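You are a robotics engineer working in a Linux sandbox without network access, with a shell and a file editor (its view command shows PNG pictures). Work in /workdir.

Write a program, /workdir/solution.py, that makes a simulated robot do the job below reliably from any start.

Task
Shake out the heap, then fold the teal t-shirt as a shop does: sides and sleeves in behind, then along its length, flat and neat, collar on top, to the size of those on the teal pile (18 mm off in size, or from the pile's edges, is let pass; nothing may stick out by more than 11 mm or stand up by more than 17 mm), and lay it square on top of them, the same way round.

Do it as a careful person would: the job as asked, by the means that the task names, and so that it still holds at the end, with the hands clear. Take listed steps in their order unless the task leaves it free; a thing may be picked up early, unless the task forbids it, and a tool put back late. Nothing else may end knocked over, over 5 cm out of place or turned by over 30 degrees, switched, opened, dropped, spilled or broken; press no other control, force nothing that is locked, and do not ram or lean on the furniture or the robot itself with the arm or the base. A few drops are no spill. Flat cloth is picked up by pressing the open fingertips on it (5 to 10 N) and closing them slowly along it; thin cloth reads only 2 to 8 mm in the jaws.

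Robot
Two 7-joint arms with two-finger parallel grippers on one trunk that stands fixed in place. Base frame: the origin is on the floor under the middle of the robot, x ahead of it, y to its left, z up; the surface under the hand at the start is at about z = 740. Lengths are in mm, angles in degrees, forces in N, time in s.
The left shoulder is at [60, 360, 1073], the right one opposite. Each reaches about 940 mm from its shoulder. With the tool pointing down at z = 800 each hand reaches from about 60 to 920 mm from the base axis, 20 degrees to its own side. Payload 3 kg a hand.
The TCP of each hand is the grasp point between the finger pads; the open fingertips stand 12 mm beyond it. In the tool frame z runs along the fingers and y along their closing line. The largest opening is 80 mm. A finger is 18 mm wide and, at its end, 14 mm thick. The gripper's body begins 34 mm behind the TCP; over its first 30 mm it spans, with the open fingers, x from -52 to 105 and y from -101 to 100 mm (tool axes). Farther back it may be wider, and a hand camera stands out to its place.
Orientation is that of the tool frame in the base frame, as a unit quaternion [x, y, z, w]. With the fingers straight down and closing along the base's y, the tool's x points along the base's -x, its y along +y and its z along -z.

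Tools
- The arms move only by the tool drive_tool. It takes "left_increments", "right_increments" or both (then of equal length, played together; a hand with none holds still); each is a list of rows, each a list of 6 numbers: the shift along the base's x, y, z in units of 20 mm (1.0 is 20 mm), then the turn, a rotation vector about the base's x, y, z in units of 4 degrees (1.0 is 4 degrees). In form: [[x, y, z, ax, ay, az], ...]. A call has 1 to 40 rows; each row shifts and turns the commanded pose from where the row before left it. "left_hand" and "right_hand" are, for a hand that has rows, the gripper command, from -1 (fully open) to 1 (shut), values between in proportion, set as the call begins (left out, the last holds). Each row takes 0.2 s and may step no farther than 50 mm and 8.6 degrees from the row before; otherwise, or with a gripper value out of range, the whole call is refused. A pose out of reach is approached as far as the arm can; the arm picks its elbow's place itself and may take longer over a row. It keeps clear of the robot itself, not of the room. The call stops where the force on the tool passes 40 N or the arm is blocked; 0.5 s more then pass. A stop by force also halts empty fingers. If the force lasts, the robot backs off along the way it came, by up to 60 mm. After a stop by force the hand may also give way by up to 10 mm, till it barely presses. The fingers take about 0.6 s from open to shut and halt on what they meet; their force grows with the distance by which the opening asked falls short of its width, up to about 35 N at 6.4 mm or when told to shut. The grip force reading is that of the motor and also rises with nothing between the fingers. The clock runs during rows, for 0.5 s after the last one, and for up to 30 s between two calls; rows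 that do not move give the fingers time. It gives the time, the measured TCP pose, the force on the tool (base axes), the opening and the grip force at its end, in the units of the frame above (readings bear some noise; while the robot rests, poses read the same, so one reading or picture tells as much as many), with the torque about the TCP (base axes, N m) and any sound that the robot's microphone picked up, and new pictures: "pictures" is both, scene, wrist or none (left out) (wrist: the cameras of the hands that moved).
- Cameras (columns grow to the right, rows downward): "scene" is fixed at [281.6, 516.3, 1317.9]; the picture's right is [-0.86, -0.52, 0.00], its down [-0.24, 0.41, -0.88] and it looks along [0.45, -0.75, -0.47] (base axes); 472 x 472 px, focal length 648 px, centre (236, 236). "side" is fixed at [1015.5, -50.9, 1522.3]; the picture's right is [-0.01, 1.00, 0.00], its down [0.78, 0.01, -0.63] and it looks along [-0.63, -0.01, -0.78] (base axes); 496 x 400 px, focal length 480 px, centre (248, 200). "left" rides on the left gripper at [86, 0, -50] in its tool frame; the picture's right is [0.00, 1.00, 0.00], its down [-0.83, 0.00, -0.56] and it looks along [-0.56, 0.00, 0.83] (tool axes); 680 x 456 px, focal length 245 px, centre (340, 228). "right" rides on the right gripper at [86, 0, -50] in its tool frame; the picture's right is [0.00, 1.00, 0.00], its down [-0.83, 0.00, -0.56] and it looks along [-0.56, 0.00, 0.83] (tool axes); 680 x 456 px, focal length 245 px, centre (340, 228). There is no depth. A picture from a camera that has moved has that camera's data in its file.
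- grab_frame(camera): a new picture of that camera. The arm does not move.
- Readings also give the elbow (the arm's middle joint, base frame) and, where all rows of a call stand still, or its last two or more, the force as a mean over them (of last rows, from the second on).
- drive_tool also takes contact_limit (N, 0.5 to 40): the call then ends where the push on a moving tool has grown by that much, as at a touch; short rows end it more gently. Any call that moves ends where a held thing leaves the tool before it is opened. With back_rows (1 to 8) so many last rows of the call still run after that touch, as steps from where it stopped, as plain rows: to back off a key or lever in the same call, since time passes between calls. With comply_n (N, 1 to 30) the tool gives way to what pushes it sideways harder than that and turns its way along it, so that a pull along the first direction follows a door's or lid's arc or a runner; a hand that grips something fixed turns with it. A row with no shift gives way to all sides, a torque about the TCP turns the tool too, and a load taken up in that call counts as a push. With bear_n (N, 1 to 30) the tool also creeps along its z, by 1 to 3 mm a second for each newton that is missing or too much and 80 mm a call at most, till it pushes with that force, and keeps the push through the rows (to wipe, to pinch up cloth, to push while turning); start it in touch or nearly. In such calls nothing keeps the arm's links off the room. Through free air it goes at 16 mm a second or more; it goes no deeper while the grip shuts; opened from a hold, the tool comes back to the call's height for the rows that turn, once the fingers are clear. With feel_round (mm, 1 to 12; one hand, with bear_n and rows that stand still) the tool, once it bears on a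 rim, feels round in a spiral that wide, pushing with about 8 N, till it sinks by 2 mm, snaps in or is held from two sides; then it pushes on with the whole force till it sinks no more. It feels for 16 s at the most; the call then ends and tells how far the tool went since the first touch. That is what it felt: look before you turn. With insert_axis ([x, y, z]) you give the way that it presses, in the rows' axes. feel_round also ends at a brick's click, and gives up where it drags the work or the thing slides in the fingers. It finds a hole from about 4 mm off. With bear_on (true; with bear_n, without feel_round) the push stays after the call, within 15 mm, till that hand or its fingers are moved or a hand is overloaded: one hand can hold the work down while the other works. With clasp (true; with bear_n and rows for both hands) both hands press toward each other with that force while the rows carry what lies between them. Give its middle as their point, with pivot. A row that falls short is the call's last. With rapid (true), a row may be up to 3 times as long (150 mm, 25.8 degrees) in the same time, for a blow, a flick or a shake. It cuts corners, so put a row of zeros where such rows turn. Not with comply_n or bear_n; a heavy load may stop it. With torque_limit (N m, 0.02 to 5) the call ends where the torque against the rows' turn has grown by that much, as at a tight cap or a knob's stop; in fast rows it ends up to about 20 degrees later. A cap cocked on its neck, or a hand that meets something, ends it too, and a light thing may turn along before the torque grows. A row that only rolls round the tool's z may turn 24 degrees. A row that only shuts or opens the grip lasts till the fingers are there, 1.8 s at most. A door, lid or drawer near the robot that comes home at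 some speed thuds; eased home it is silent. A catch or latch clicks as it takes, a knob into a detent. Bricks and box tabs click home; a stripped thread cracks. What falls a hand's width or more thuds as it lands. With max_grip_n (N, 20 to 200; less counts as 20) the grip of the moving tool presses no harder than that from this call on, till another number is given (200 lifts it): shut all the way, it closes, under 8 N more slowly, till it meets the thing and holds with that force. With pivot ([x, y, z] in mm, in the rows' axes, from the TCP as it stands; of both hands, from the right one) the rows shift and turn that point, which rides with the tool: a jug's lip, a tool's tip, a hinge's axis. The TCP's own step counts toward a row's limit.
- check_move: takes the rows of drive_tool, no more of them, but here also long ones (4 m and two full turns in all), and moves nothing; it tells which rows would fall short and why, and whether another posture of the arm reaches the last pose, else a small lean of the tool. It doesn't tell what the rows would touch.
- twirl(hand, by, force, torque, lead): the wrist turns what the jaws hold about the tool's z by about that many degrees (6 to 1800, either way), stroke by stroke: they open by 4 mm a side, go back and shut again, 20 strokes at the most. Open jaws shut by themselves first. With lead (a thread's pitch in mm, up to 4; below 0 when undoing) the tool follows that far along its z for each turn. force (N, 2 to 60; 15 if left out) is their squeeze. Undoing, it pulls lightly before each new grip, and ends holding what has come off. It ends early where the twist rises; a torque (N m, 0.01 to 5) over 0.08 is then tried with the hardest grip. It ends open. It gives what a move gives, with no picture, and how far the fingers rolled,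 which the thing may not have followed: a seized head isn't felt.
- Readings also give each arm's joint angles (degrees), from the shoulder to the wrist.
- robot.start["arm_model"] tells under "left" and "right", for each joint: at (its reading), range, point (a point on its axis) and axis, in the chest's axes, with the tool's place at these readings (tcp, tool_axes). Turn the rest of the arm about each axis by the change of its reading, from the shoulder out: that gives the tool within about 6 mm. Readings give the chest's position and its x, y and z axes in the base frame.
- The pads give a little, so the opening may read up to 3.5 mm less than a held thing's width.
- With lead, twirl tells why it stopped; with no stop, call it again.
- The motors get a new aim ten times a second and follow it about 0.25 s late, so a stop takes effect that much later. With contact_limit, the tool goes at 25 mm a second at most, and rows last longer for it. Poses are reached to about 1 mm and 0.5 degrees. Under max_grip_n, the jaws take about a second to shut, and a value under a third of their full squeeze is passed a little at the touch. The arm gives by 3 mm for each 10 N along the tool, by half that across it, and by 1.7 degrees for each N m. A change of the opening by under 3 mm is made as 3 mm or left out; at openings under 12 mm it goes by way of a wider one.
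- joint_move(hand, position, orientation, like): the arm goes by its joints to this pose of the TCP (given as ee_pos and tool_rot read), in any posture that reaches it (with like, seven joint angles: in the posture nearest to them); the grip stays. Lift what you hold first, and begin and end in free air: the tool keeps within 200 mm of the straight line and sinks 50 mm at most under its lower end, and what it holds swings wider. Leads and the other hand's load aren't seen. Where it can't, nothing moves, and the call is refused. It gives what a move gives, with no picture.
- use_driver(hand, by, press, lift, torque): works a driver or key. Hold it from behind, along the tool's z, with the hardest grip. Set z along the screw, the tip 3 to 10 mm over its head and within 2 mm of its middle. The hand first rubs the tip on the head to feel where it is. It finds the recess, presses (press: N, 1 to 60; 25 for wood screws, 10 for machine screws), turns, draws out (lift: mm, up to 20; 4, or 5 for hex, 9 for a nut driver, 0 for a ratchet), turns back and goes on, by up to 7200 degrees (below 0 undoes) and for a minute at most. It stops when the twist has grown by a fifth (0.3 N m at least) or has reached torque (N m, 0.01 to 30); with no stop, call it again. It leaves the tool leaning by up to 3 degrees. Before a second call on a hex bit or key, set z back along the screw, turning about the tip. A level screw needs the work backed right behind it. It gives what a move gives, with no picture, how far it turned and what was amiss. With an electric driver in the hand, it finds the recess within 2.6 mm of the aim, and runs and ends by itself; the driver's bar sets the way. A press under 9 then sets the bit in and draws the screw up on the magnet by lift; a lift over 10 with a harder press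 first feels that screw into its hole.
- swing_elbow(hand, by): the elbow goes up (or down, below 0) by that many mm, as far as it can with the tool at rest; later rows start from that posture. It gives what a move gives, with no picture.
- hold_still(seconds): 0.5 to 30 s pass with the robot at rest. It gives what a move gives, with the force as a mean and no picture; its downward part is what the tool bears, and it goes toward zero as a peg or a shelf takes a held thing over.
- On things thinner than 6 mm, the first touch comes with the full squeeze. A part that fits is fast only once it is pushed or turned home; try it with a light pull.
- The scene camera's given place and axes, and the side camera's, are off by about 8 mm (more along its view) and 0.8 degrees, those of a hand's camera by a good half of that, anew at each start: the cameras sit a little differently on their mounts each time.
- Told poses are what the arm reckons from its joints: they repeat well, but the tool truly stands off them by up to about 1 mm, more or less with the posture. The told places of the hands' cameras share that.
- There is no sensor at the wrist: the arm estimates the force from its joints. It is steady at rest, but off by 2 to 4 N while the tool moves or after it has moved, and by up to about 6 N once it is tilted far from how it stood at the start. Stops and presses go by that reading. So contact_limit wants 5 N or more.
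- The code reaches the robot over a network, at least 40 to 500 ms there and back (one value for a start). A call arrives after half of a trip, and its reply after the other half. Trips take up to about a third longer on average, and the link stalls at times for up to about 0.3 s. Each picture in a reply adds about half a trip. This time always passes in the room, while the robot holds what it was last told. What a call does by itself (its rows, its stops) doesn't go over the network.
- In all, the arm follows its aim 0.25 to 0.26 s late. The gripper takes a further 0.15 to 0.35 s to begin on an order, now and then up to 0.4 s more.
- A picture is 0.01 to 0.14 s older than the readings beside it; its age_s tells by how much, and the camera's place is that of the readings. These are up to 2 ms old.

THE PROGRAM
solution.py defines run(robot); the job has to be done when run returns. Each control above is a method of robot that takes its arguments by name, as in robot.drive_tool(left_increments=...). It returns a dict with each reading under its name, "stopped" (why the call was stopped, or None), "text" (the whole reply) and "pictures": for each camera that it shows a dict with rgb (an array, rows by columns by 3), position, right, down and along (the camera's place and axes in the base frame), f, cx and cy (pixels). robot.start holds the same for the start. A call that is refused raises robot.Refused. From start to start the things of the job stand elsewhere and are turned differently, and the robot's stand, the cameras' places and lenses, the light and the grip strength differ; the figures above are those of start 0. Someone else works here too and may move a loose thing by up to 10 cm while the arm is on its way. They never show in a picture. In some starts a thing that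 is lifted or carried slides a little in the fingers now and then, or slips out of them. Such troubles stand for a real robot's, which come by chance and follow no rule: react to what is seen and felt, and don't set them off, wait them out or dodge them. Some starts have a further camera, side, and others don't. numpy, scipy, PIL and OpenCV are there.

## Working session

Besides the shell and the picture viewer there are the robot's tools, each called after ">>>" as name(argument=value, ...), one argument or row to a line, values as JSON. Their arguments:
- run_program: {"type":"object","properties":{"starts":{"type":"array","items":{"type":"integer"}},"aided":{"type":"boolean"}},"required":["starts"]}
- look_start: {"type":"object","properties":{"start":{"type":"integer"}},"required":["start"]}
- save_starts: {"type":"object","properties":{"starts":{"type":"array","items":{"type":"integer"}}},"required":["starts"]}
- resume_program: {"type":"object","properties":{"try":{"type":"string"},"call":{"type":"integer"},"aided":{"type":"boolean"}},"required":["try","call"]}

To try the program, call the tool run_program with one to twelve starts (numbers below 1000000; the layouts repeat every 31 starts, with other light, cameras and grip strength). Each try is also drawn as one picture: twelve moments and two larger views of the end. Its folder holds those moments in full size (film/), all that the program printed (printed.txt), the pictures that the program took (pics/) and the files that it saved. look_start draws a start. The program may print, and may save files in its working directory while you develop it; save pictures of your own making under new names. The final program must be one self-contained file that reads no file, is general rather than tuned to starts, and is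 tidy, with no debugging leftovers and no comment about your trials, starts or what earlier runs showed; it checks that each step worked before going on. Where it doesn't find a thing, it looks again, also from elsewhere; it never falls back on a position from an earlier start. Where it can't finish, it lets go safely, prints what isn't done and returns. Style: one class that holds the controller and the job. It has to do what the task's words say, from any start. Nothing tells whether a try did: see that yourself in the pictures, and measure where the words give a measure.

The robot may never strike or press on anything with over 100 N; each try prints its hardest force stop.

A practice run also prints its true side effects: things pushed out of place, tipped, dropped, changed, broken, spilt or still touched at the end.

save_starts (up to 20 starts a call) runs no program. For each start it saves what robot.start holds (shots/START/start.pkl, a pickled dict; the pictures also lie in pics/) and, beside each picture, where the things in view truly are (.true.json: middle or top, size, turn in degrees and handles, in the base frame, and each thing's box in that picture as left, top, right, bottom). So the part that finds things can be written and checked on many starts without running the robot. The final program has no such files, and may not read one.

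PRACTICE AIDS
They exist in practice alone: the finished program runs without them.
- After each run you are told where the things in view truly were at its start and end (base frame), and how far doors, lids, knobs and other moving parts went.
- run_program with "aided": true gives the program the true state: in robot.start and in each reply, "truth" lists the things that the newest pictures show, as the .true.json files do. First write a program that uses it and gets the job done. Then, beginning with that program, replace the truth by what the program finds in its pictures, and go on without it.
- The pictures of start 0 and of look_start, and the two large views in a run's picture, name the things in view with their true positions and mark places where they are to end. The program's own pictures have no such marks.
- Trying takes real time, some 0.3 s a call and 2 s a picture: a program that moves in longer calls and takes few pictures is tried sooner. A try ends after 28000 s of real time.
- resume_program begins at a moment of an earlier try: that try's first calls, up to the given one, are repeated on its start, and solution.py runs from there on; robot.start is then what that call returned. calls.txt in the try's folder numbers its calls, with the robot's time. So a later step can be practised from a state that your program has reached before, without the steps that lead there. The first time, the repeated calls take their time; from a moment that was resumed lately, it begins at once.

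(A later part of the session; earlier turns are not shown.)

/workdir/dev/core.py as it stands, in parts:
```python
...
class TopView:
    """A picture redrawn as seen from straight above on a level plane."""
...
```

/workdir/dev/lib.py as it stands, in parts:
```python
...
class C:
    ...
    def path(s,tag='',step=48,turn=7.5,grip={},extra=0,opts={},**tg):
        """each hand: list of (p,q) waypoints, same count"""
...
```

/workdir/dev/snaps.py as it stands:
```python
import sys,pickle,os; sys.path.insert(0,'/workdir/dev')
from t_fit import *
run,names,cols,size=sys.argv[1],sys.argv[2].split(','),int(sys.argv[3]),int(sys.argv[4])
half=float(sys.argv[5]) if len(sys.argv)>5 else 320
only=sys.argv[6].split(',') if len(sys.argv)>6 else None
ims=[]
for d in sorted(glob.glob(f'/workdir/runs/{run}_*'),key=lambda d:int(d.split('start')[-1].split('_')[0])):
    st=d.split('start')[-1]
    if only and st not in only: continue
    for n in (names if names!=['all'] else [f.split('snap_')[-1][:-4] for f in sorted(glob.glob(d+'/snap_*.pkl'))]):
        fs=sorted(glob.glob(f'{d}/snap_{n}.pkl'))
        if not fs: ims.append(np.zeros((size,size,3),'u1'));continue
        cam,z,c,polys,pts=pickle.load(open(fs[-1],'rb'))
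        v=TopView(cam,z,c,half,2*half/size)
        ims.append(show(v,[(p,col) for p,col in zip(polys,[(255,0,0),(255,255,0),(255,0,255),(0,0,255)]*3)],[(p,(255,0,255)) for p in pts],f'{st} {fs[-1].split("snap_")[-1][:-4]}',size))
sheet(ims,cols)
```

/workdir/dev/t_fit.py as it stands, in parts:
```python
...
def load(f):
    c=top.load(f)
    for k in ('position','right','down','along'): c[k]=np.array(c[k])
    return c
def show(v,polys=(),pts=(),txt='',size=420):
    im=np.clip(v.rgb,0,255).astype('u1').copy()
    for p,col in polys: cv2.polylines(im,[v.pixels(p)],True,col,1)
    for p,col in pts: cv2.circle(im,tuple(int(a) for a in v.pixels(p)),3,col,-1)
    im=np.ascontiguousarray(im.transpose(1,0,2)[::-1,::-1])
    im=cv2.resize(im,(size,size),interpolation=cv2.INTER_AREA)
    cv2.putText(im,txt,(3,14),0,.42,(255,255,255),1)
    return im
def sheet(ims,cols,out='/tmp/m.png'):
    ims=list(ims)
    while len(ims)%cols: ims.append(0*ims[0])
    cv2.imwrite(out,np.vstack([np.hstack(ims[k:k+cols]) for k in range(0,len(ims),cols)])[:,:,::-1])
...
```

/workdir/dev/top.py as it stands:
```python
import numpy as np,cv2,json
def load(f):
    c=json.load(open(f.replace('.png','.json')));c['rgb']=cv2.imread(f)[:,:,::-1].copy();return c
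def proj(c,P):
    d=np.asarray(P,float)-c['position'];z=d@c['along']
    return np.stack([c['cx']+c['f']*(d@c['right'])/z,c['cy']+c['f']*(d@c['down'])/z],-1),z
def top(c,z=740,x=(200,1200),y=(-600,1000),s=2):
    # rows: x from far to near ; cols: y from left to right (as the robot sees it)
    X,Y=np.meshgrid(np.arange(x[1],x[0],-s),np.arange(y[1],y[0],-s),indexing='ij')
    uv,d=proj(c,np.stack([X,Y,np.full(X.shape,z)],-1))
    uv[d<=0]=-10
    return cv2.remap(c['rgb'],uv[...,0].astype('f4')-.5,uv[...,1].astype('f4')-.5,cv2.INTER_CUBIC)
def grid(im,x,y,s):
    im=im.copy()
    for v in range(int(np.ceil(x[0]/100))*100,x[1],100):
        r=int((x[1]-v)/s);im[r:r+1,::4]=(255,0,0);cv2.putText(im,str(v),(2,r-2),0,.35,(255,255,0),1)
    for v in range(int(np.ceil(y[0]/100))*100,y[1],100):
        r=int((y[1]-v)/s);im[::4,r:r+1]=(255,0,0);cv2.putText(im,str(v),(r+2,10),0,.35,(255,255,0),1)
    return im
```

View /tmp/m.png

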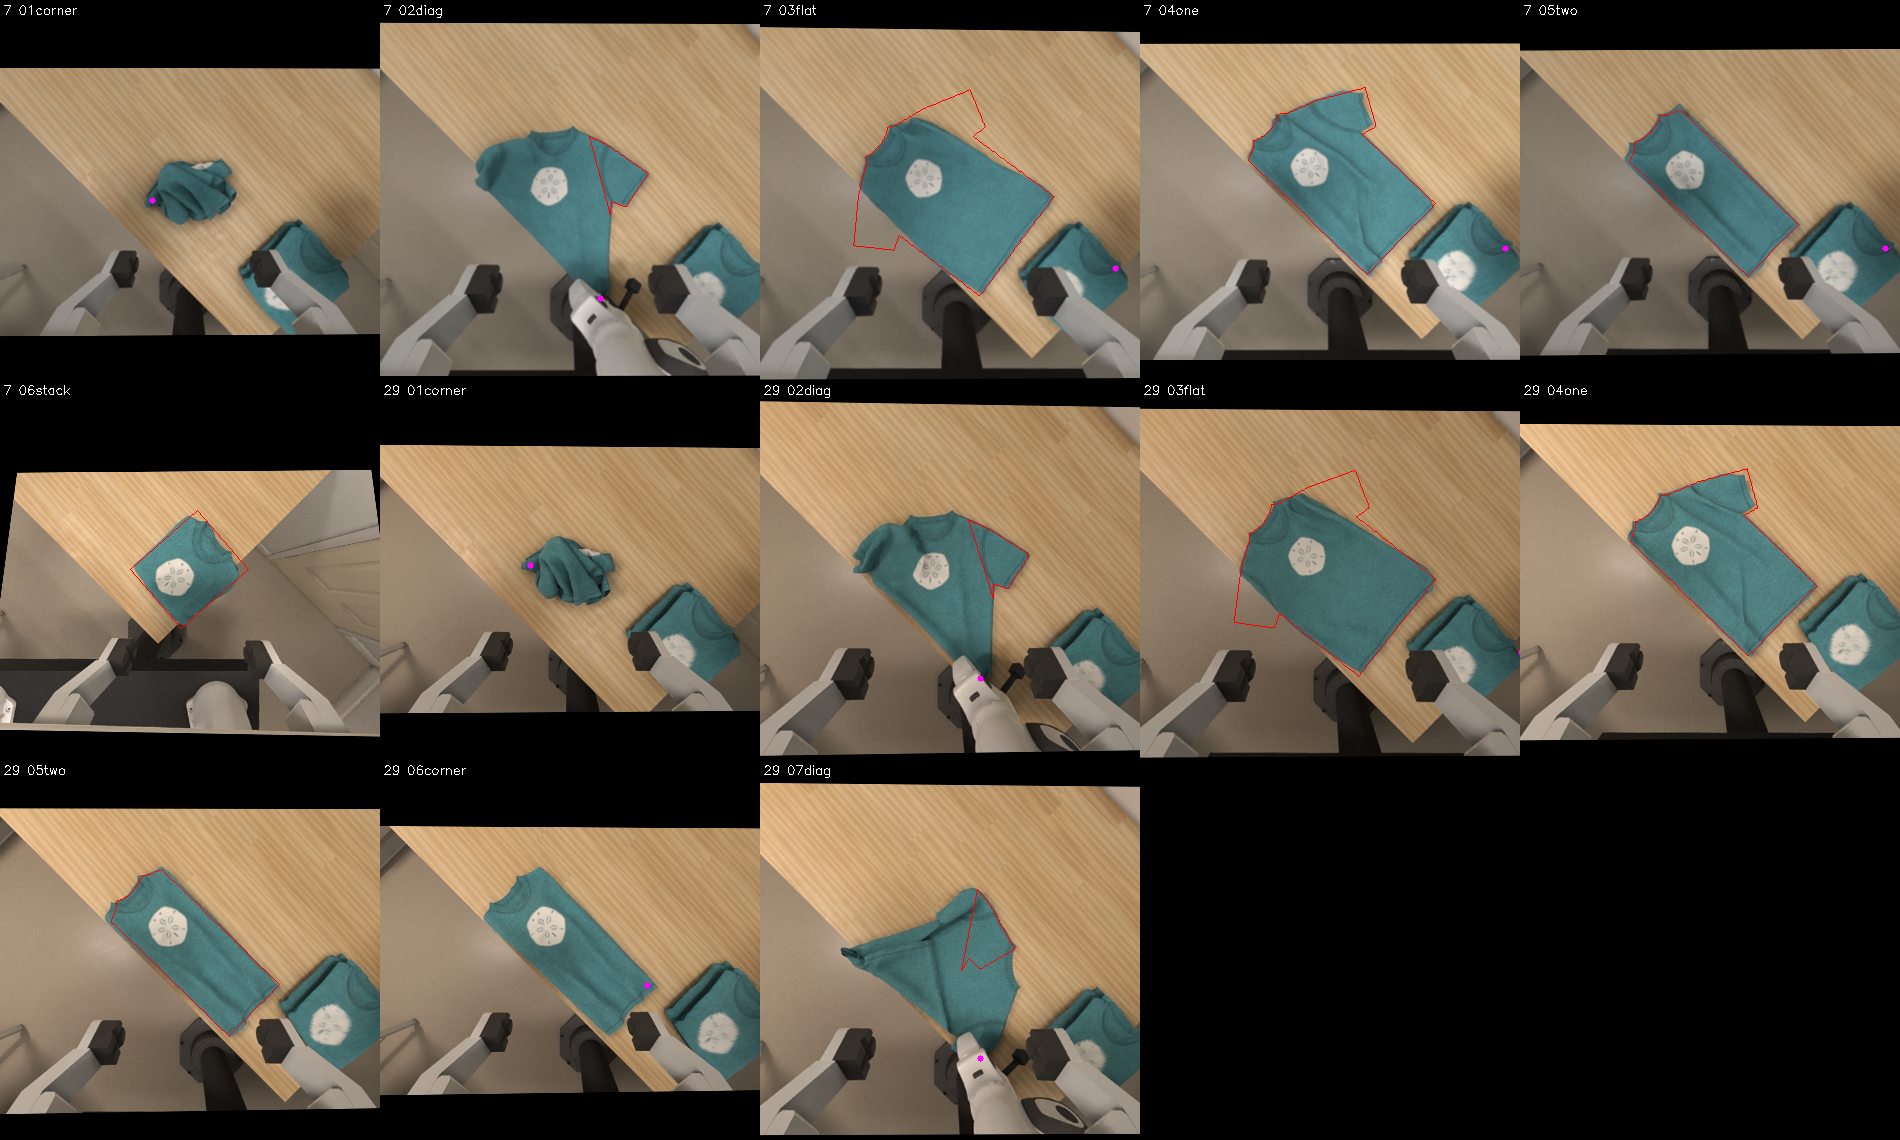

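```bash
cd /workdir; cat > dev/scans.py <<'E'
import sys,pickle,os; sys.path.insert(0,'/workdir/dev')
from t_fit import *
ims=[]
for f in sys.argv[3:]:
    for p in sorted(glob.glob(f'/workdir/runs/{f.split(":")[0]}/scan_{f.split(":")[1]}.pkl')):
        cams,c,z0=pickle.load(open(p,'rb'))
        size=int(sys.argv[2])
        for k in ([int(x) for x in f.split(':')[2].split(',')] if f.count(':')>1 else [0]):
            v=TopView(cams[k],z0+14,c,170,340/size)
            ims.append(show(v,[],[],p.split('runs/')[1]+str(k),size))
sheet(ims,int(sys.argv[1]))
E
python3 dev/scans.py 4 470 047_start53:laid:0,1,2,3 047_start53:pat:0,1,2,3; grep -n 'STACK\|TRUE\|widths' runs/047_start53/log.txt
```

```text
136:   widths -98/97 -100/100 -104/99 -108/100 -108/101 -118/100 -120/99 -114/100 -100/100 length 243 max 221
137:STACK [-128, -120] [116, 101] print [[-49, -2]]
138:   TRUE corners [-126, -95] [89, -99] [93, 101] [-109, 99] hem [92, 75] [94, -50] neck [106, -9] top 31.0 pile [([457, -307], -90.0), ([465, -304], -93.0)]
```

View /tmp/m.png

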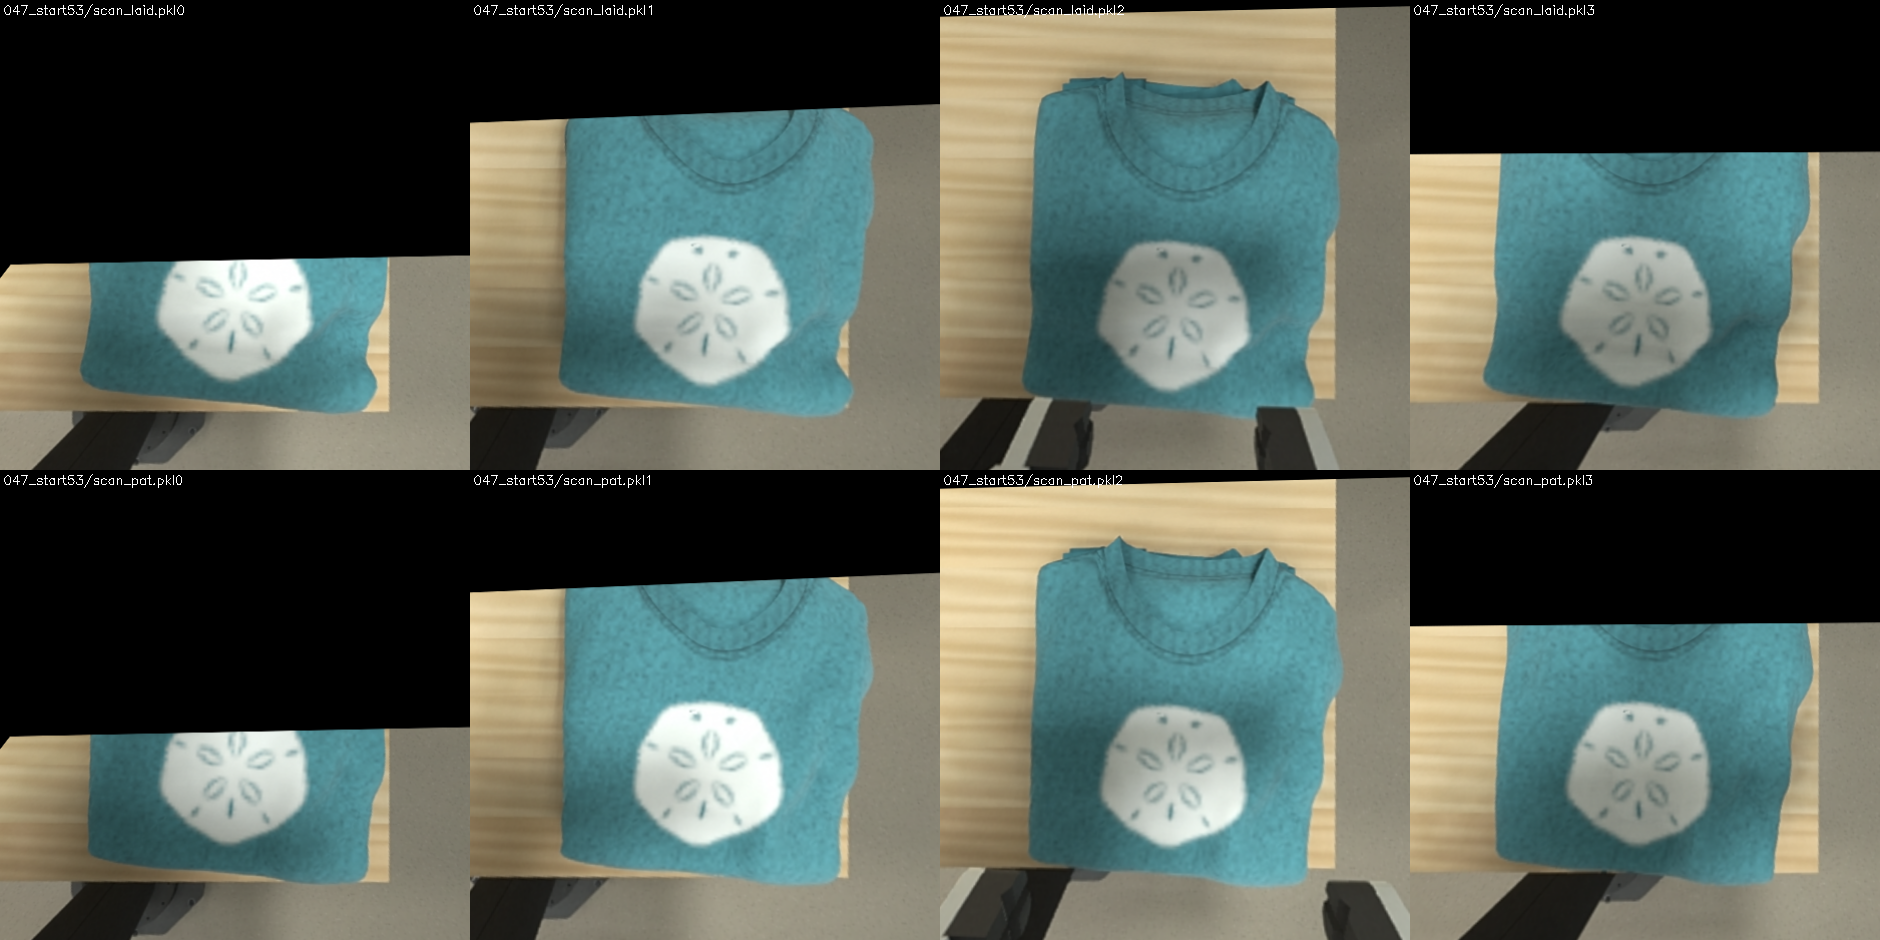

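```bash
cd /workdir; for s in runs/04[2-7]_start* runs/039_start*; do l=$(grep 'widths' $s/log.txt | tail -1); [ -n "$l" ] && echo "$(basename $s) $l $(grep STACK $s/log.txt | tail -1)"; done | cut -c1-220
```

```text
042_start11    widths -99/92 -101/96 -102/96 -104/98 -105/100 -107/103 -108/105 -107/103 -106/98 length 247 max 212 STACK [-121, -108] [126, 105] print [[-49, -1]]
042_start125    widths -93/94 -96/96 -100/97 -101/102 -103/105 -106/109 -110/109 -112/110 -92/101 length 240 max 222 STACK [-127, -112] [114, 110] print [[-50, 1]]
042_start139    widths -93/92 -95/94 -97/97 -97/99 -98/102 -100/105 -100/107 -99/107 -98/100 length 249 max 208 STACK [-129, -101] [120, 108] print [[-50, -1]]
042_start142    widths -106/95 -107/96 -107/97 -106/97 -108/99 -111/105 -112/109 -111/110 -94/108 length 244 max 222 STACK [-124, -112] [121, 110] print [[-49, -7]]
042_start19    widths -97/104 -98/105 -94/108 -95/114 -96/114 -96/116 -96/114 -95/110 -91/91 length 247 max 214 STACK [-130, -98] [118, 116] print [[-56, 10]]
042_start6    widths -103/95 -104/95 -104/96 -105/98 -106/101 -107/104 -106/106 -104/106 -101/104 length 245 max 212 STACK [-123, -107] [122, 106] print [[-48, -2]]
042_start62    widths -100/95 -99/94 -98/95 -100/96 -101/100 -104/103 -107/103 -103/102 -97/89 length 240 max 211 STACK [-124, -107] [116, 105] print [[-48, 1]]
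042_start71    widths -100/88 -99/95 -96/97 -95/100 -96/101 -97/105 -96/106 -93/105 -88/98 length 240 max 206 STACK [-126, -100] [114, 107] print [[-48, -2]]
044_start20    widths -95/93 -100/93 -103/96 -103/98 -106/101 -107/105 -105/107 -105/107 -99/89 length 238 max 214 STACK [-127, -107] [112, 108] print [[-51, -7]]
044_start21    widths -105/92 -105/96 -102/95 -102/98 -101/99 -100/102 -98/103 -97/103 -94/103 length 243 max 209 STACK [-130, -106] [113, 104] print [[-48, 1]]
044_start23    widths -103/97 -104/99 -103/100 -103/101 -101/102 -99/105 -96/108 -93/109 -87/104 length 241 max 213 STACK [-125, -104] [116, 110] print [[-48, -1]]
044_start24    widths -100/89 -101/91 -102/93 -102/94 -104/98 -106/101 -107/103 -109/102 -98/90 length 247 max 212 STACK [-124, -109] [123, 103] print [[-47, -2]]
044_start25    widths -94/101 -95/104 -95/105 -97/108 -101/112 -107/114 -109/113 -107/112 -95/105 length 243 max 222 STACK [-124, -109] [120, 114] print [[-49, 13]]
044_start26    widths -99/99 -98/99 -99/98 -100/100 -102/103 -105/103 -106/104 -104/104 -102/103 length 242 max 211 STACK [-121, -106] [121, 105] print [[-49, 1]]
044_start27    widths -101/100 -102/102 -105/101 -105/104 -106/106 -107/108 -108/109 -105/109 -105/105 length 252 max 217 STACK [-125, -108] [128, 110] print [[-52, 3]]
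044_start28    widths -101/90 -104/90 -104/92 -104/95 -105/99 -107/102 -109/105 -109/105 -109/96 length 241 max 215 STACK [-126, -109] [115, 106] print [[-46, -10]]
044_start30    widths -102/99 -102/97 -106/96 -108/97 -109/98 -110/99 -109/97 -108/98 -92/88 length 245 max 210 STACK [-126, -110] [119, 100] print [[-58, -13]]
044_start4    widths -98/97 -99/98 -99/98 -99/99 -100/101 -100/103 -101/104 -101/104 -98/102 length 244 max 205 STACK [-126, -101] [119, 104] print [[-47, -1]]
047_start100    widths -104/93 -106/96 -108/99 -111/101 -112/105 -113/108 -112/109 -113/111 -107/102 length 250 max 226 STACK [-121, -114] [130, 112] print [[-48, -4]]
047_start53    widths -98/97 -100/100 -104/99 -108/100 -108/101 -118/100 -120/99 -114/100 -100/100 length 243 max 221 STACK [-128, -120] [116, 101] print [[-49, -2]]
047_start69    widths -105/108 -105/107 -99/107 -105/109 -108/110 -111/111 -114/112 -114/114 -98/106 length 252 max 229 STACK [-125, -115] [127, 115] print [[-53, 14]]
047_start7    widths -105/108 -104/108 -104/109 -106/109 -106/110 -110/111 -114/113 -111/114 -101/111 length 242 max 228 STACK [-122, -114] [121, 114] print [[-45, 10]]
039_start1    widths -90/97 -91/98 -94/97 -96/97 -97/101 -100/101 -99/102 -99/102 -92/103 length 238 max 203 STACK [-125, -100] [113, 104] print [[-48, 5]]
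039_start13    widths -88/98 -90/97 -93/100 -96/102 -96/103 -97/103 -96/103 -94/104 -86/95 length 241 max 200 STACK [-128, -97] [113, 104] print [[-57, 3]]
039_start134    widths -91/92 -93/94 -96/97 -98/100 -97/103 -99/107 -100/109 -100/110 -98/105 length 248 max 210 STACK [-126, -100] [122, 110] print [[-44, 6]]
039_start14    widths -92/93 -93/95 -95/98 -96/102 -99/105 -103/107 -105/109 -105/110 -103/94 length 247 max 215 STACK [-123, -105] [124, 110] print [[-49, 0]]
039_start15    widths -90/91 -91/96 -94/103 -96/107 -97/111 -99/114 -106/115 -107/115 -103/110 length 242 max 224 STACK [-124, -108] [119, 116] print [[-50, 15]]
039_start16    widths -101/94 -102/97 -99/100 -100/102 -101/104 -103/103 -104/104 -105/103 -99/97 length 244 max 209 STACK [-123, -105] [122, 105] print [[-52, -3]]
039_start17    widths -95/99 -94/101 -95/104 -99/109 -98/111 -102/110 -104/109 -104/109 -96/102 length 241 max 215 STACK [-123, -105] [118, 111] print [[-52, 2]]
039_start173    widths -100/100 -99/101 -95/102 -106/101 -110/102 -112/105 -111/106 -105/107 -98/101 length 239 max 219 STACK [-127, -112] [113, 108] print [[-44, 6]]
039_start35    widths -100/99 -99/101 -99/98 -100/99 -100/99 -101/101 -101/101 -98/101 -97/95 length 237 max 202 STACK [-120, -101] [118, 101] print [[-33, -1]]
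039_start8    widths -93/94 -93/97 -95/98 -98/100 -100/102 -100/106 -100/110 -99/109 -96/107 length 238 max 211 STACK [-124, -100] [114, 111] print [[-48, 5]]grep: runs/045_start29/log.txt: No such file or directory
grep: runs/046_start7/log.txt: No such file or directory
```

```bash
cd /workdir; python3 dev/snaps.py 044 '*stack' 4 460 170
```

```text
(no output)
```

View /tmp/m.png

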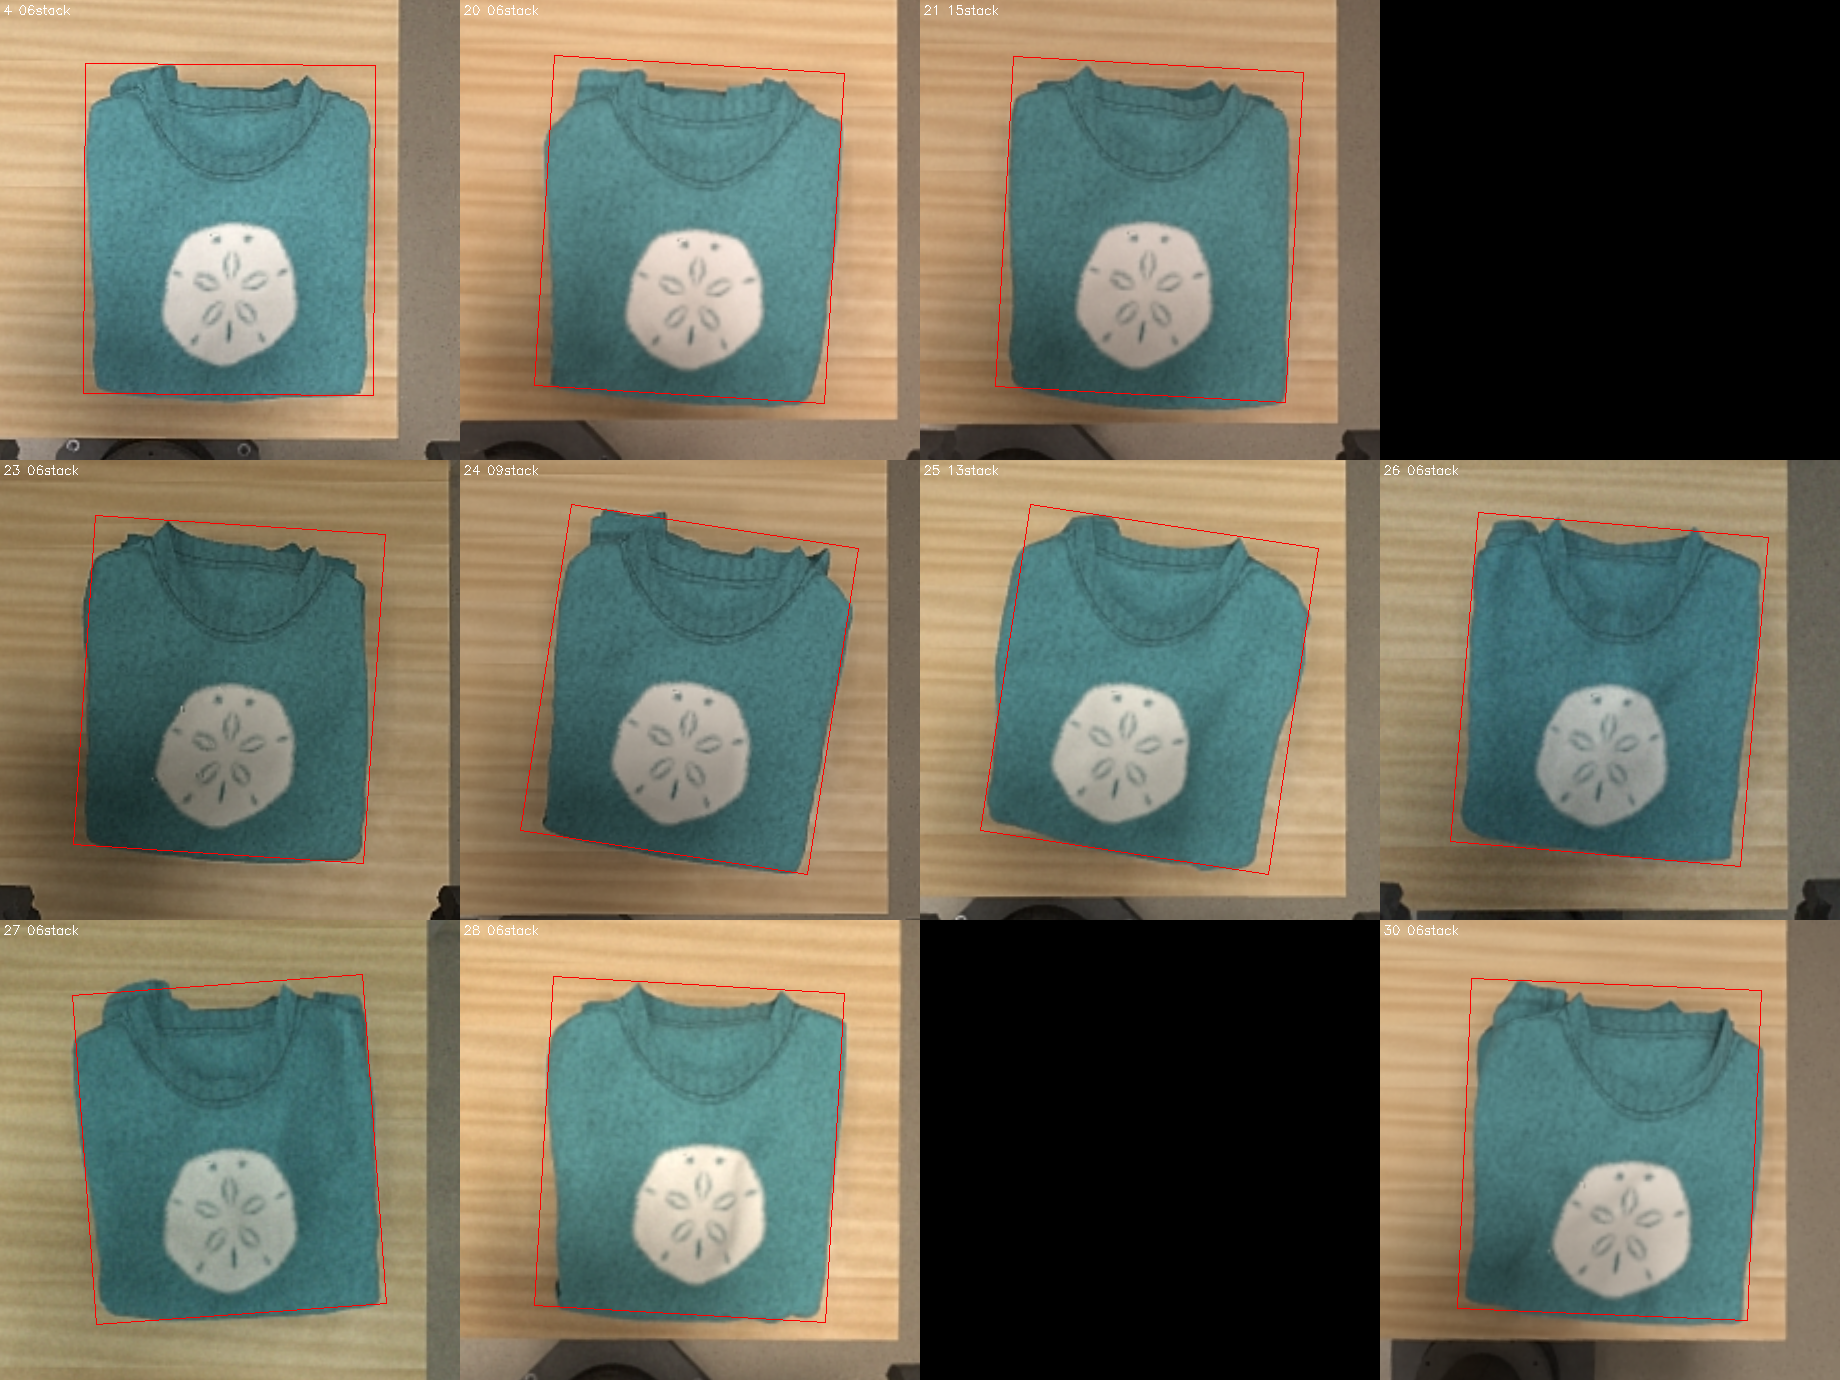

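```bash
cd /workdir; grep -v '^     !' runs/047_start53/log.txt | cut -c1-190 | head -150
```

```text
#1 survey/attempt r4 t=1.7 (1.7/12) l:[560, 250, 1200] F[1, -1, 1] w80.0 r:[540, -250, 1200] F[0, -1, -1] w80.0
#2 survey/attempt r5 t=4.3 (2.6/4) l:[600, 200, 1180] F[2, 2, 0] w80.0 r:[600, -200, 1179] F[0, -1, -1] w80.0
#3 survey/attempt r5 t=6.9 (2.6/3) l:[640, 131, 1000] F[-1, 3, -1] w80.0 r:[600, -220, 1000] F[0, 0, 1] w80.0
#4 survey/attempt r4 t=9.3 (2.4/4) l:[600, 200, 1200] F[1, 3, -1] w80.0 r:[560, -220, 1200] F[0, -1, 0] w80.0
#5 look/look r4 t=13.2 (3.9/5) l:[500, 400, 1020] F[-1, 0, 1] w80.0 r:[545, -260, 1122] F[0, 0, 0] w80.0
      C [419, 122, 755] [531, -64, 753] [643, 22, 746] [511, 141, 749] [217, 141]
      T [446, 51, 742] [519, 12, 745] [526, -45, 741] [458, 122, 741] n [627, 32, 749] 0.18 828.0 
PILE True (array([ 456.7, -307.6,   -2.5]), [230, 203]) drawn [0, 0] [([457, -307], -90.0), ([465, -304], -93.0)]
pile [ 456.74374649 -307.60919698   -2.50696543] [230.46172384 203.13461704] edge [300, 0, 0] work [586, 348, -90] strip [509, 348, -90] lane [550, 30, 90] end [0, -450, 90] depth 299
#6 look/look r5 t=16.0 (2.8/6) l:[446, 57, 1052] F[2, 4, -2] w80.0 r:[500, -400, 1020] F[1, 0, -1] w80.0
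      C [419, 122, 755] [531, -64, 753] [643, 22, 746] [511, 141, 749] [217, 141]
      T [446, 51, 742] [519, 12, 745] [526, -45, 741] [458, 122, 741] n [627, 32, 749] 0.18 828.0 
#7 pinch/pinch r6 t=18.8 (2.8/4) l:[442, 120, 779] F[-1, 3, -1] w80.0
#8 pinch/pinch r2 t=20.2 (1.4/8) l:[442, 119, 756] F[0, 2, 1] w80.0
#9 pinch/pinch r1 t=23.8 (3.6/27) l:[442, 119, 754] F[-1, 2, 7] w4.0
#10 take_tail/shake_out r10 t=26.9 (3.1/30) l:[549, 11, 1315] F[1, 2, 1] w3.7
#11 shake/take_tail r4 t=29.5 (2.6/29) l:[549, 11, 1314] F[1, 3, -1] w3.7
#12 take_tail/shake_out r18 t=34.2 (4.7/47) l:[549, 611, 799] F[1, 1, -1] w3.7
#13 look/look r7 t=36.6 (2.4/31) r:[478, 156, 982] F[0, -2, 1] w80.0
      C [540, 626, 767] [522, 201, 743] [657, 275, 747] [580, 630, 783] [425, 153]
      T [491, 404, 751] [521, 213, 742] [581, 222, 741] [566, 626, 790] n [594, 433, 742] 0.31 817.0 
#14 pinch/pinch r6 t=39.1 (2.5/31) r:[526, 216, 780] F[1, 0, 0] w44.0
#15 pinch/pinch r2 t=40.5 (1.4/17) r:[526, 218, 756] F[0, 0, 4] w44.0
#16 pinch/pinch r1 t=43.0 (2.5/33) r:[527, 218, 756] F[1, 0, 7] w3.4
#17 lay_diagonal/shake_out r11 t=46.2 (3.2/36) l:[600, 330, 1178] F[1, 1, -1] w3.7 r:[600, -121, 1178] F[0, 1, -1] w3.4
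#18 shake/lay_diagonal r4 t=48.0 (1.8/21) l:[601, 332, 1177] F[1, 2, -2] w3.4 r:[601, -120, 1176] F[2, 1, -2] w3.4
#19 lay_diagonal/shake_out r16 t=52.4 (4.4/61) l:[449, 315, 761] F[1, 1, 0] w3.4 r:[449, -121, 760] F[1, 0, 1] w3.4
#20 let_go/lay_diagonal r1 t=54.2 (1.8/50) l:[450, 315, 761] F[1, 2, 0] w70.4
#21 let_go/lay_diagonal r2 t=55.8 (1.6/13) l:[450, 315, 850] F[0, 2, -1] w70.4
#22 look/look r5 t=58.3 (2.5/18) l:[524, 151, 1171] F[2, 4, 0] w80.0
      C [444, 327, 750] [433, -114, 757] [802, -13, 747] [688, 319, 752] [441, 382]
      T [628, 93, 742] [448, -120, 753] [803, -4, 748] [469, 329, 747] n [718, 271, 742] 0.68 768.0 
fit diag 1.0 [740, 271, -143] True
STATE 02diag 22
#23 pinch/pinch r8 t=62.0 (3.7/27) l:[767, 134, 778] F[0, 1, 0] w44.0
#24 pinch/pinch r2 t=63.4 (1.4/10) l:[768, 134, 755] F[-2, 4, 4] w44.0
#25 pinch/pinch r1 t=66.2 (2.8/23) l:[768, 134, 754] F[-2, 2, 7] w3.1
#26 spread/shake_out r2 t=67.8 (1.6/12) l:[767, 134, 845] F[-1, 1, -1] w3.1 r:[449, -121, 854] F[0, 1, -1] w3.4
#27 lay/spread r14 t=71.6 (3.8/31) l:[276, 296, 1188] F[1, 1, 1] w3.1 r:[306, -122, 1188] F[1, 0, 0] w3.4
#28 shake/lay r4 t=73.4 (1.8/16) l:[276, 296, 1188] F[0, 1, 0] w3.1 r:[306, -122, 1188] F[1, 2, -1] w3.4
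#29 lay/spread r18 t=78.3 (4.9/44) l:[699, 289, 759] F[-2, 3, 2] w3.4 r:[728, -115, 759] F[1, 0, 0] w3.4
#30 let_go/spread r1 t=80.1 (1.8/15) l:[698, 289, 760] F[-2, 2, 0] w50.2 r:[728, -115, 759] F[1, 0, 0] w50.5
#31 let_go/spread r2 t=81.5 (1.4/3) l:[699, 288, 849] F[0, 0, 0] w50.2 r:[728, -116, 850] F[1, 0, -1] w50.5
#32 look/look r6 t=84.3 (2.8/4) l:[510, 109, 1170] F[0, 4, -2] w80.0 r:[498, -401, 1018] F[0, 0, 0] w80.0
      C [315, 227, 742] [423, -122, 742] [736, -133, 751] [706, 304, 755] [365, 313]
      T [423, -122, 742] [734, -123, 749] [626, 225, 741] [320, 222, 745] n [581, 337, 742] 0.84 768.0 
fit flat 0.66 [574, 348, 271] True
STATE 03flat 32
#33 pinch/pinch r8 t=87.7 (3.4/3) l:[475, 300, 778] F[-2, 2, -1] w44.0 r:[486, -112, 778] F[0, 0, 0] w44.0
#34 pinch/pinch r2 t=89.0 (1.3/5) l:[476, 300, 754] F[-3, 1, 10] w43.7 r:[486, -112, 756] F[0, -1, 9] w43.7
#35 pinch/pinch r1 t=91.9 (2.9/23) l:[476, 300, 755] F[0, 1, 6] w3.7 r:[486, -112, 756] F[2, 1, 6] w3.4
#36 lay/fold_near_side r12 t=95.6 (3.7/29) l:[816, 312, 1155] F[-1, 1, -1] w3.7 r:[815, -127, 1154] F[0, 0, -1] w3.4
#37 shake/lay r2 t=98.5 (2.9/18) l:[817, 313, 1154] F[0, 2, 0] w3.7 r:[815, -126, 1154] F[1, 1, -1] w3.4
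#38 lay/fold_near_side r18 t=104.0 (5.5/48) l:[423, 302, 761] F[0, 2, 0] w3.7 r:[422, -117, 761] F[1, -2, 1] w3.4
#39 let_go/fold_near_side r1 t=105.6 (1.6/16) l:[423, 302, 761] F[0, 2, -1] w33.8 r:[422, -117, 760] F[1, 0, 1] w34.1
#40 let_go/fold_near_side r2 t=107.1 (1.5/11) l:[423, 302, 831] F[1, 1, -1] w33.8 r:[422, -117, 830] F[0, 0, -1] w34.4
#41 look/look r5 t=109.8 (2.7/3) l:[433, 108, 1121] F[2, 4, -1] w79.7 r:[497, -400, 1018] F[2, 0, -1] w79.4
      C [413, 323, 759] [420, -132, 742] [681, -124, 751] [775, 246, 744] [455, 261]
      T [453, -132, 742] [681, -117, 745] [774, 247, 751] [536, 232, 748] n [508, 342, 742] 0.76 766.0 
fit one 1.0 [513, 352, 271] True
STATE 04one 41
#42 pinch/pinch r8 t=113.3 (3.5/4) l:[611, 313, 779] F[0, 2, 0] w43.7 r:[612, -116, 778] F[1, 0, 0] w43.4
#43 pinch/pinch r2 t=114.8 (1.5/4) l:[611, 314, 755] F[0, 3, 4] w43.7 r:[612, -117, 755] F[-1, 0, 6] w43.4
#44 pinch/pinch r1 t=120.8 (6.0/50) l:[611, 313, 754] F[-1, 0, 8] w3.4 r:[612, -116, 755] F[1, -1, 6] w3.7
#45 lay/fold_far_side r9 t=123.9 (3.1/26) l:[427, 322, 931] F[0, 2, 0] w3.4 r:[430, -126, 930] F[1, 1, -1] w3.7
#46 lay/fold_far_side r9 t=126.8 (2.9/24) l:[596, 314, 762] F[-1, 2, 1] w3.4 r:[598, -115, 761] F[-1, -1, 0] w3.7
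#47 let_go/fold_far_side r1 t=128.6 (1.8/16) l:[596, 314, 761] F[0, 2, 0] w34.4 r:[599, -115, 761] F[1, 0, 0] w33.8
#48 let_go/fold_far_side r2 t=130.2 (1.6/11) l:[595, 313, 832] F[0, 1, -1] w34.4 r:[599, -116, 831] F[1, 1, -1] w33.8
#49 look/look r6 t=132.4 (2.2/4) l:[499, 400, 1020] F[1, 2, -2] w79.4 r:[381, -308, 1121] F[0, 0, 1] w79.7
      C [413, 333, 745] [401, -128, 745] [612, -132, 753] [596, 335, 768] [461, 211]
      T [454, -131, 742] [552, -116, 741] [473, 252, 745] [546, 230, 748] n [512, 347, 742] 0.52 771.0 
PILE True (array([ 455. , -307.7,   -2. ]), [225, 201]) drawn [0, 0] [([457, -307], -90.0), ([465, -304], -93.0)]
#50 swing/withdraw joint_move 
#51 swing/withdraw joint_move 
#52 look/look r5 t=141.7 (2.0/3) l:[434, 109, 1102] F[1, 3, 0] w79.4 r:[500, -401, 1019] F[0, 1, -1] w79.7
      C [413, 333, 745] [401, -128, 745] [612, -132, 753] [596, 335, 768] [461, 211]
      T [454, -131, 742] [552, -116, 741] [473, 252, 745] [546, 230, 748] n [512, 347, 742] 0.52 771.0 
fit two 0.92 [515, 350, 269] True
STATE 05two 52
#53 swing/take_middle joint_move 
#54 pinch/pinch r4 t=149.5 (1.8/2) l:[432, 125, 785] F[1, 1, 1] w75.6
#55 pinch/pinch r2 t=150.9 (1.4/5) l:[432, 124, 760] F[-1, 2, 1] w75.6
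#56 pinch/pinch r1 t=154.1 (3.2/25) l:[433, 124, 757] F[2, 3, 9] w7.1
   joints ([6, 27, 19, 144, -39, 14, 60], [267, 311, 1320]) ([-26, -15, 21, 143, 6, 52, -140], [64, -329, 1398]) 0 0 CREPT 0
#57 reaches/take_middle check_move every row is in reach
#58 take_middle/fold_onto_pile r6 t=158.9 (4.8/35) l:[432, 124, 791] F[-2, 0, -2] w6.2
#59 take_middle/fold_onto_pile r7 t=161.8 (2.9/22) r:[594, 121, 862] F[1, 0, 0] w76.0
      C [384, 282, 751] [378, -96, 744] [595, -127, 744] [561, 322, 766] [378, 219]
      T [431, -106, 742] [545, -114, 741] [460, 215, 745] [535, 215, 748] n [470, 316, 742] 0.49 808.0 
#60 pinch/pinch r4 t=164.3 (2.5/18) r:[587, 121, 784] F[0, 0, 0] w76.0
#61 pinch/pinch r2 t=165.7 (1.4/8) r:[587, 122, 760] F[0, 1, 0] w76.0
#62 pinch/pinch r1 t=169.2 (3.5/33) r:[588, 122, 757] F[-1, 0, 10] w7.4
   joints ([64, 21, -31, 147, 133, 35, -99], [175, 218, 1343]) ([13, 64, 39, 80, -46, 52, -114], [352, -238, 1154]) 225 78 CREPT 0
#63 take_middle/fold_onto_pile r1 t=170.6 (1.4/14) r:[587, 121, 776] F[1, 0, -1] w7.1
#64 reaches/fold_onto_pile check_move every row is in reach
#65 fold_onto_pile/attempt r32 t=178.9 (8.3/78) l:[577, -252, 1056] F[0, 0, 0] w6.2 r:[573, -372, 1053] F[0, 0, 0] w7.1
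#66 reaches/fold_onto_pile check_move every row is in reach
#67 fold_onto_pile/attempt r12 t=183.0 (4.1/47) l:[366, -224, 811] F[1, -2, 1] w6.2 r:[359, -384, 809] F[2, 1, 2] w7.1
#68 let_go/fold_onto_pile r1 t=184.8 (1.8/23) l:[365, -223, 811] F[0, 0, -1] w44.3 r:[359, -384, 809] F[1, 0, 0] w44.3
#69 let_go/fold_onto_pile r2 t=187.1 (2.3/17) l:[366, -223, 890] F[-2, 1, 0] w44.3 r:[360, -386, 888] F[1, 0, -2] w44.3
#70 withdraw/fold_onto_pile r3 t=188.6 (1.5/1) l:[368, -153, 930] F[0, 2, 0] w44.3
#71 withdraw/fold_onto_pile r3 t=191.0 (2.4/2) r:[357, -454, 928] F[2, 0, -1] w44.3
#72 swing/withdraw joint_move 
#73 swing/withdraw joint_move 
STATE laid 73
#74 scan/pat r5 t=200.2 (2.9/4) r:[331, -307, 953] F[1, 0, -1] w44.3
      C [333, -397, 802] [531, -416, 799] [549, -213, 797] [356, -206, 803] [198, 203]
      T [540, -238, 802] [542, -360, 796] [498, -293, 811] [473, -328, 795] n [554, -320, 787] 0.25 823.0 
#75 scan/pat r3 t=202.1 (1.9/3) r:[381, -252, 953] F[1, 0, 0] w44.3
      C [333, -397, 802] [531, -416, 799] [549, -213, 797] [356, -206, 803] [198, 203]
      T [540, -238, 802] [542, -360, 796] [498, -293, 811] [473, -328, 795] n [554, -320, 787] 0.25 823.0 
#76 scan/pat r3 t=204.0 (1.9/2) r:[431, -307, 953] F[0, 0, 0] w44.3
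      C [333, -397, 802] [531, -416, 799] [549, -213, 797] [356, -206, 803] [198, 203]
      T [540, -238, 802] [542, -360, 796] [498, -293, 811] [473, -328, 795] n [554, -320, 787] 0.25 823.0 
#77 scan/pat r3 t=205.8 (1.8/3) r:[381, -361, 954] F[1, 0, -2] w44.3
      C [333, -397, 802] [531, -416, 799] [549, -213, 797] [356, -206, 803] [198, 203]
      T [540, -238, 802] [542, -360, 796] [498, -293, 811] [473, -328, 795] n [554, -320, 787] 0.25 823.0 
#78 pat/pat r3 t=207.9 (2.1/2) r:[512, -285, 865] F[0, 0, 0] w80.0
#79 pat/pat r40 t=216.9 (9.0/68) r:[402, -280, 818] F[1, 0, 0] w80.0
#80 pat/pat r21 t=222.6 (5.7/46) r:[354, -279, 836] F[1, 1, 0] w80.0
#81 scan/pat r4 t=224.3 (1.7/3) r:[330, -306, 954] F[0, 0, -2] w80.0
      C [326, -398, 789] [540, -410, 790] [552, -210, 792] [350, -205, 798] [214, 200]
      T [550, -236, 787] [547, -361, 786] [499, -292, 802] [470, -329, 792] n [561, -320, 783] 0.27 812.0 
#82 scan/pat r3 t=226.2 (1.9/3) r:[381, -251, 954] F[0, -1, -1] w80.0
      C [326, -398, 789] [540, -410, 790] [552, -210, 792] [350, -205, 798] [214, 200]
      T [550, -236, 787] [547, -361, 786] [499, -292, 802] [470, -329, 792] n [561, -320, 783] 0.27 812.0 
#83 scan/pat r3 t=228.0 (1.8/1) r:[431, -307, 953] F[1, 0, 0] w80.0
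      C [326, -398, 789] [540, -410, 790] [552, -210, 792] [350, -205, 798] [214, 200]
      T [550, -236, 787] [547, -361, 786] [499, -292, 802] [470, -329, 792] n [561, -320, 783] 0.27 812.0 
#84 scan/pat r3 t=229.8 (1.8/2) r:[380, -362, 954] F[2, 0, 0] w80.0
      C [326, -398, 789] [540, -410, 790] [552, -210, 792] [350, -205, 798] [214, 200]
      T [550, -236, 787] [547, -361, 786] [499, -292, 802] [470, -329, 792] n [561, -320, 783] 0.27 812.0 
#85 look/look r3 t=231.8 (2.0/2) l:[501, 399, 1020] F[0, 1, -1] w80.0 r:[381, -306, 1082] F[1, 0, -1] w80.0
      C [326, -398, 789] [540, -410, 790] [552, -210, 792] [350, -205, 798] [214, 200]
      T [550, -236, 787] [547, -361, 786] [499, -292, 802] [470, -329, 792] n [561, -320, 783] 0.27 812.0 
   widths -98/97 -100/100 -104/99 -108/100 -108/101 -118/100 -120/99 -114/100 -100/100 length 243 max 221
STACK [-128, -120] [116, 101] print [[-49, -2]]
   TRUE corners [-126, -95] [89, -99] [93, 101] [-109, 99] hem [92, 75] [94, -50] neck [106, -9] top 31.0 pile [([457, -307], -90.0), ([465, -304], -93.0)]
STATE 06stack 85
```

```bash
cd /workdir; for s in runs/04[2-7]_start* runs/039_start*; do [ -f $s/log.txt ] && echo "$(basename $s) $(grep '^      T' $s/log.txt | awk '{print $(NF-1)}' | sort -r | head -2 | tr '\n' ' ')"; done | awk 'NF>1' | tr '\n' ';'; python3 dev/snaps.py 044 '*flat' 4 460 400
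```

```text
042_start103 0.79 0.74 ;042_start11 0.85 0.76 ;042_start110 0.86 0.77 ;042_start125 0.87 0.76 ;042_start139 0.86 0.84 ;042_start142 0.82 0.73 ;042_start19 0.87 0.86 ;042_start6 0.84 0.76 ;042_start62 0.85 0.83 ;042_start71 0.85 0.85 ;042_start74 0.68 0.67 ;042_start96 0.88 0.76 ;043_start0 0.64 0.55 ;043_start1 0.85 0.82 ;043_start10 0.84 0.83 ;043_start11 0.8 0.62 ;043_start12 0.85 0.85 ;043_start13 0.84 0.67 ;043_start14 0.86 0.69 ;043_start18 0.82 0.61 ;043_start2 0.83 0.79 ;043_start3 0.87 0.67 ;043_start5 0.78 0.59 ;043_start9 0.86 0.69 ;047_start100 0.81 0.75 ;047_start122 0.82 0.72 ;047_start29 0.81 0.72 ;047_start37 0.18 0.18 ;047_start38 0.78 0.69 ;047_start53 0.84 0.76 ;047_start6 0.18 0.18 ;047_start60 0.82 0.74 ;047_start68 0.18 0.18 ;047_start69 0.8 0.72 ;047_start7 0.79 0.74 ;047_start91 0.82 0.72 ;039_start1 0.83 0.77 ;039_start13 0.84 0.76 ;039_start134 0.87 0.74 ;039_start14 0.86 0.77 ;039_start15 0.85 0.73 ;039_start16 0.83 0.75 ;039_start17 0.82 0.77 ;039_start173 0.87 0.85 ;039_start35 0.86 0.83 ;039_start62 0.87 0.76 ;039_start8 0.87 0.75 ;039_start99 0.87 0.76 ;
```

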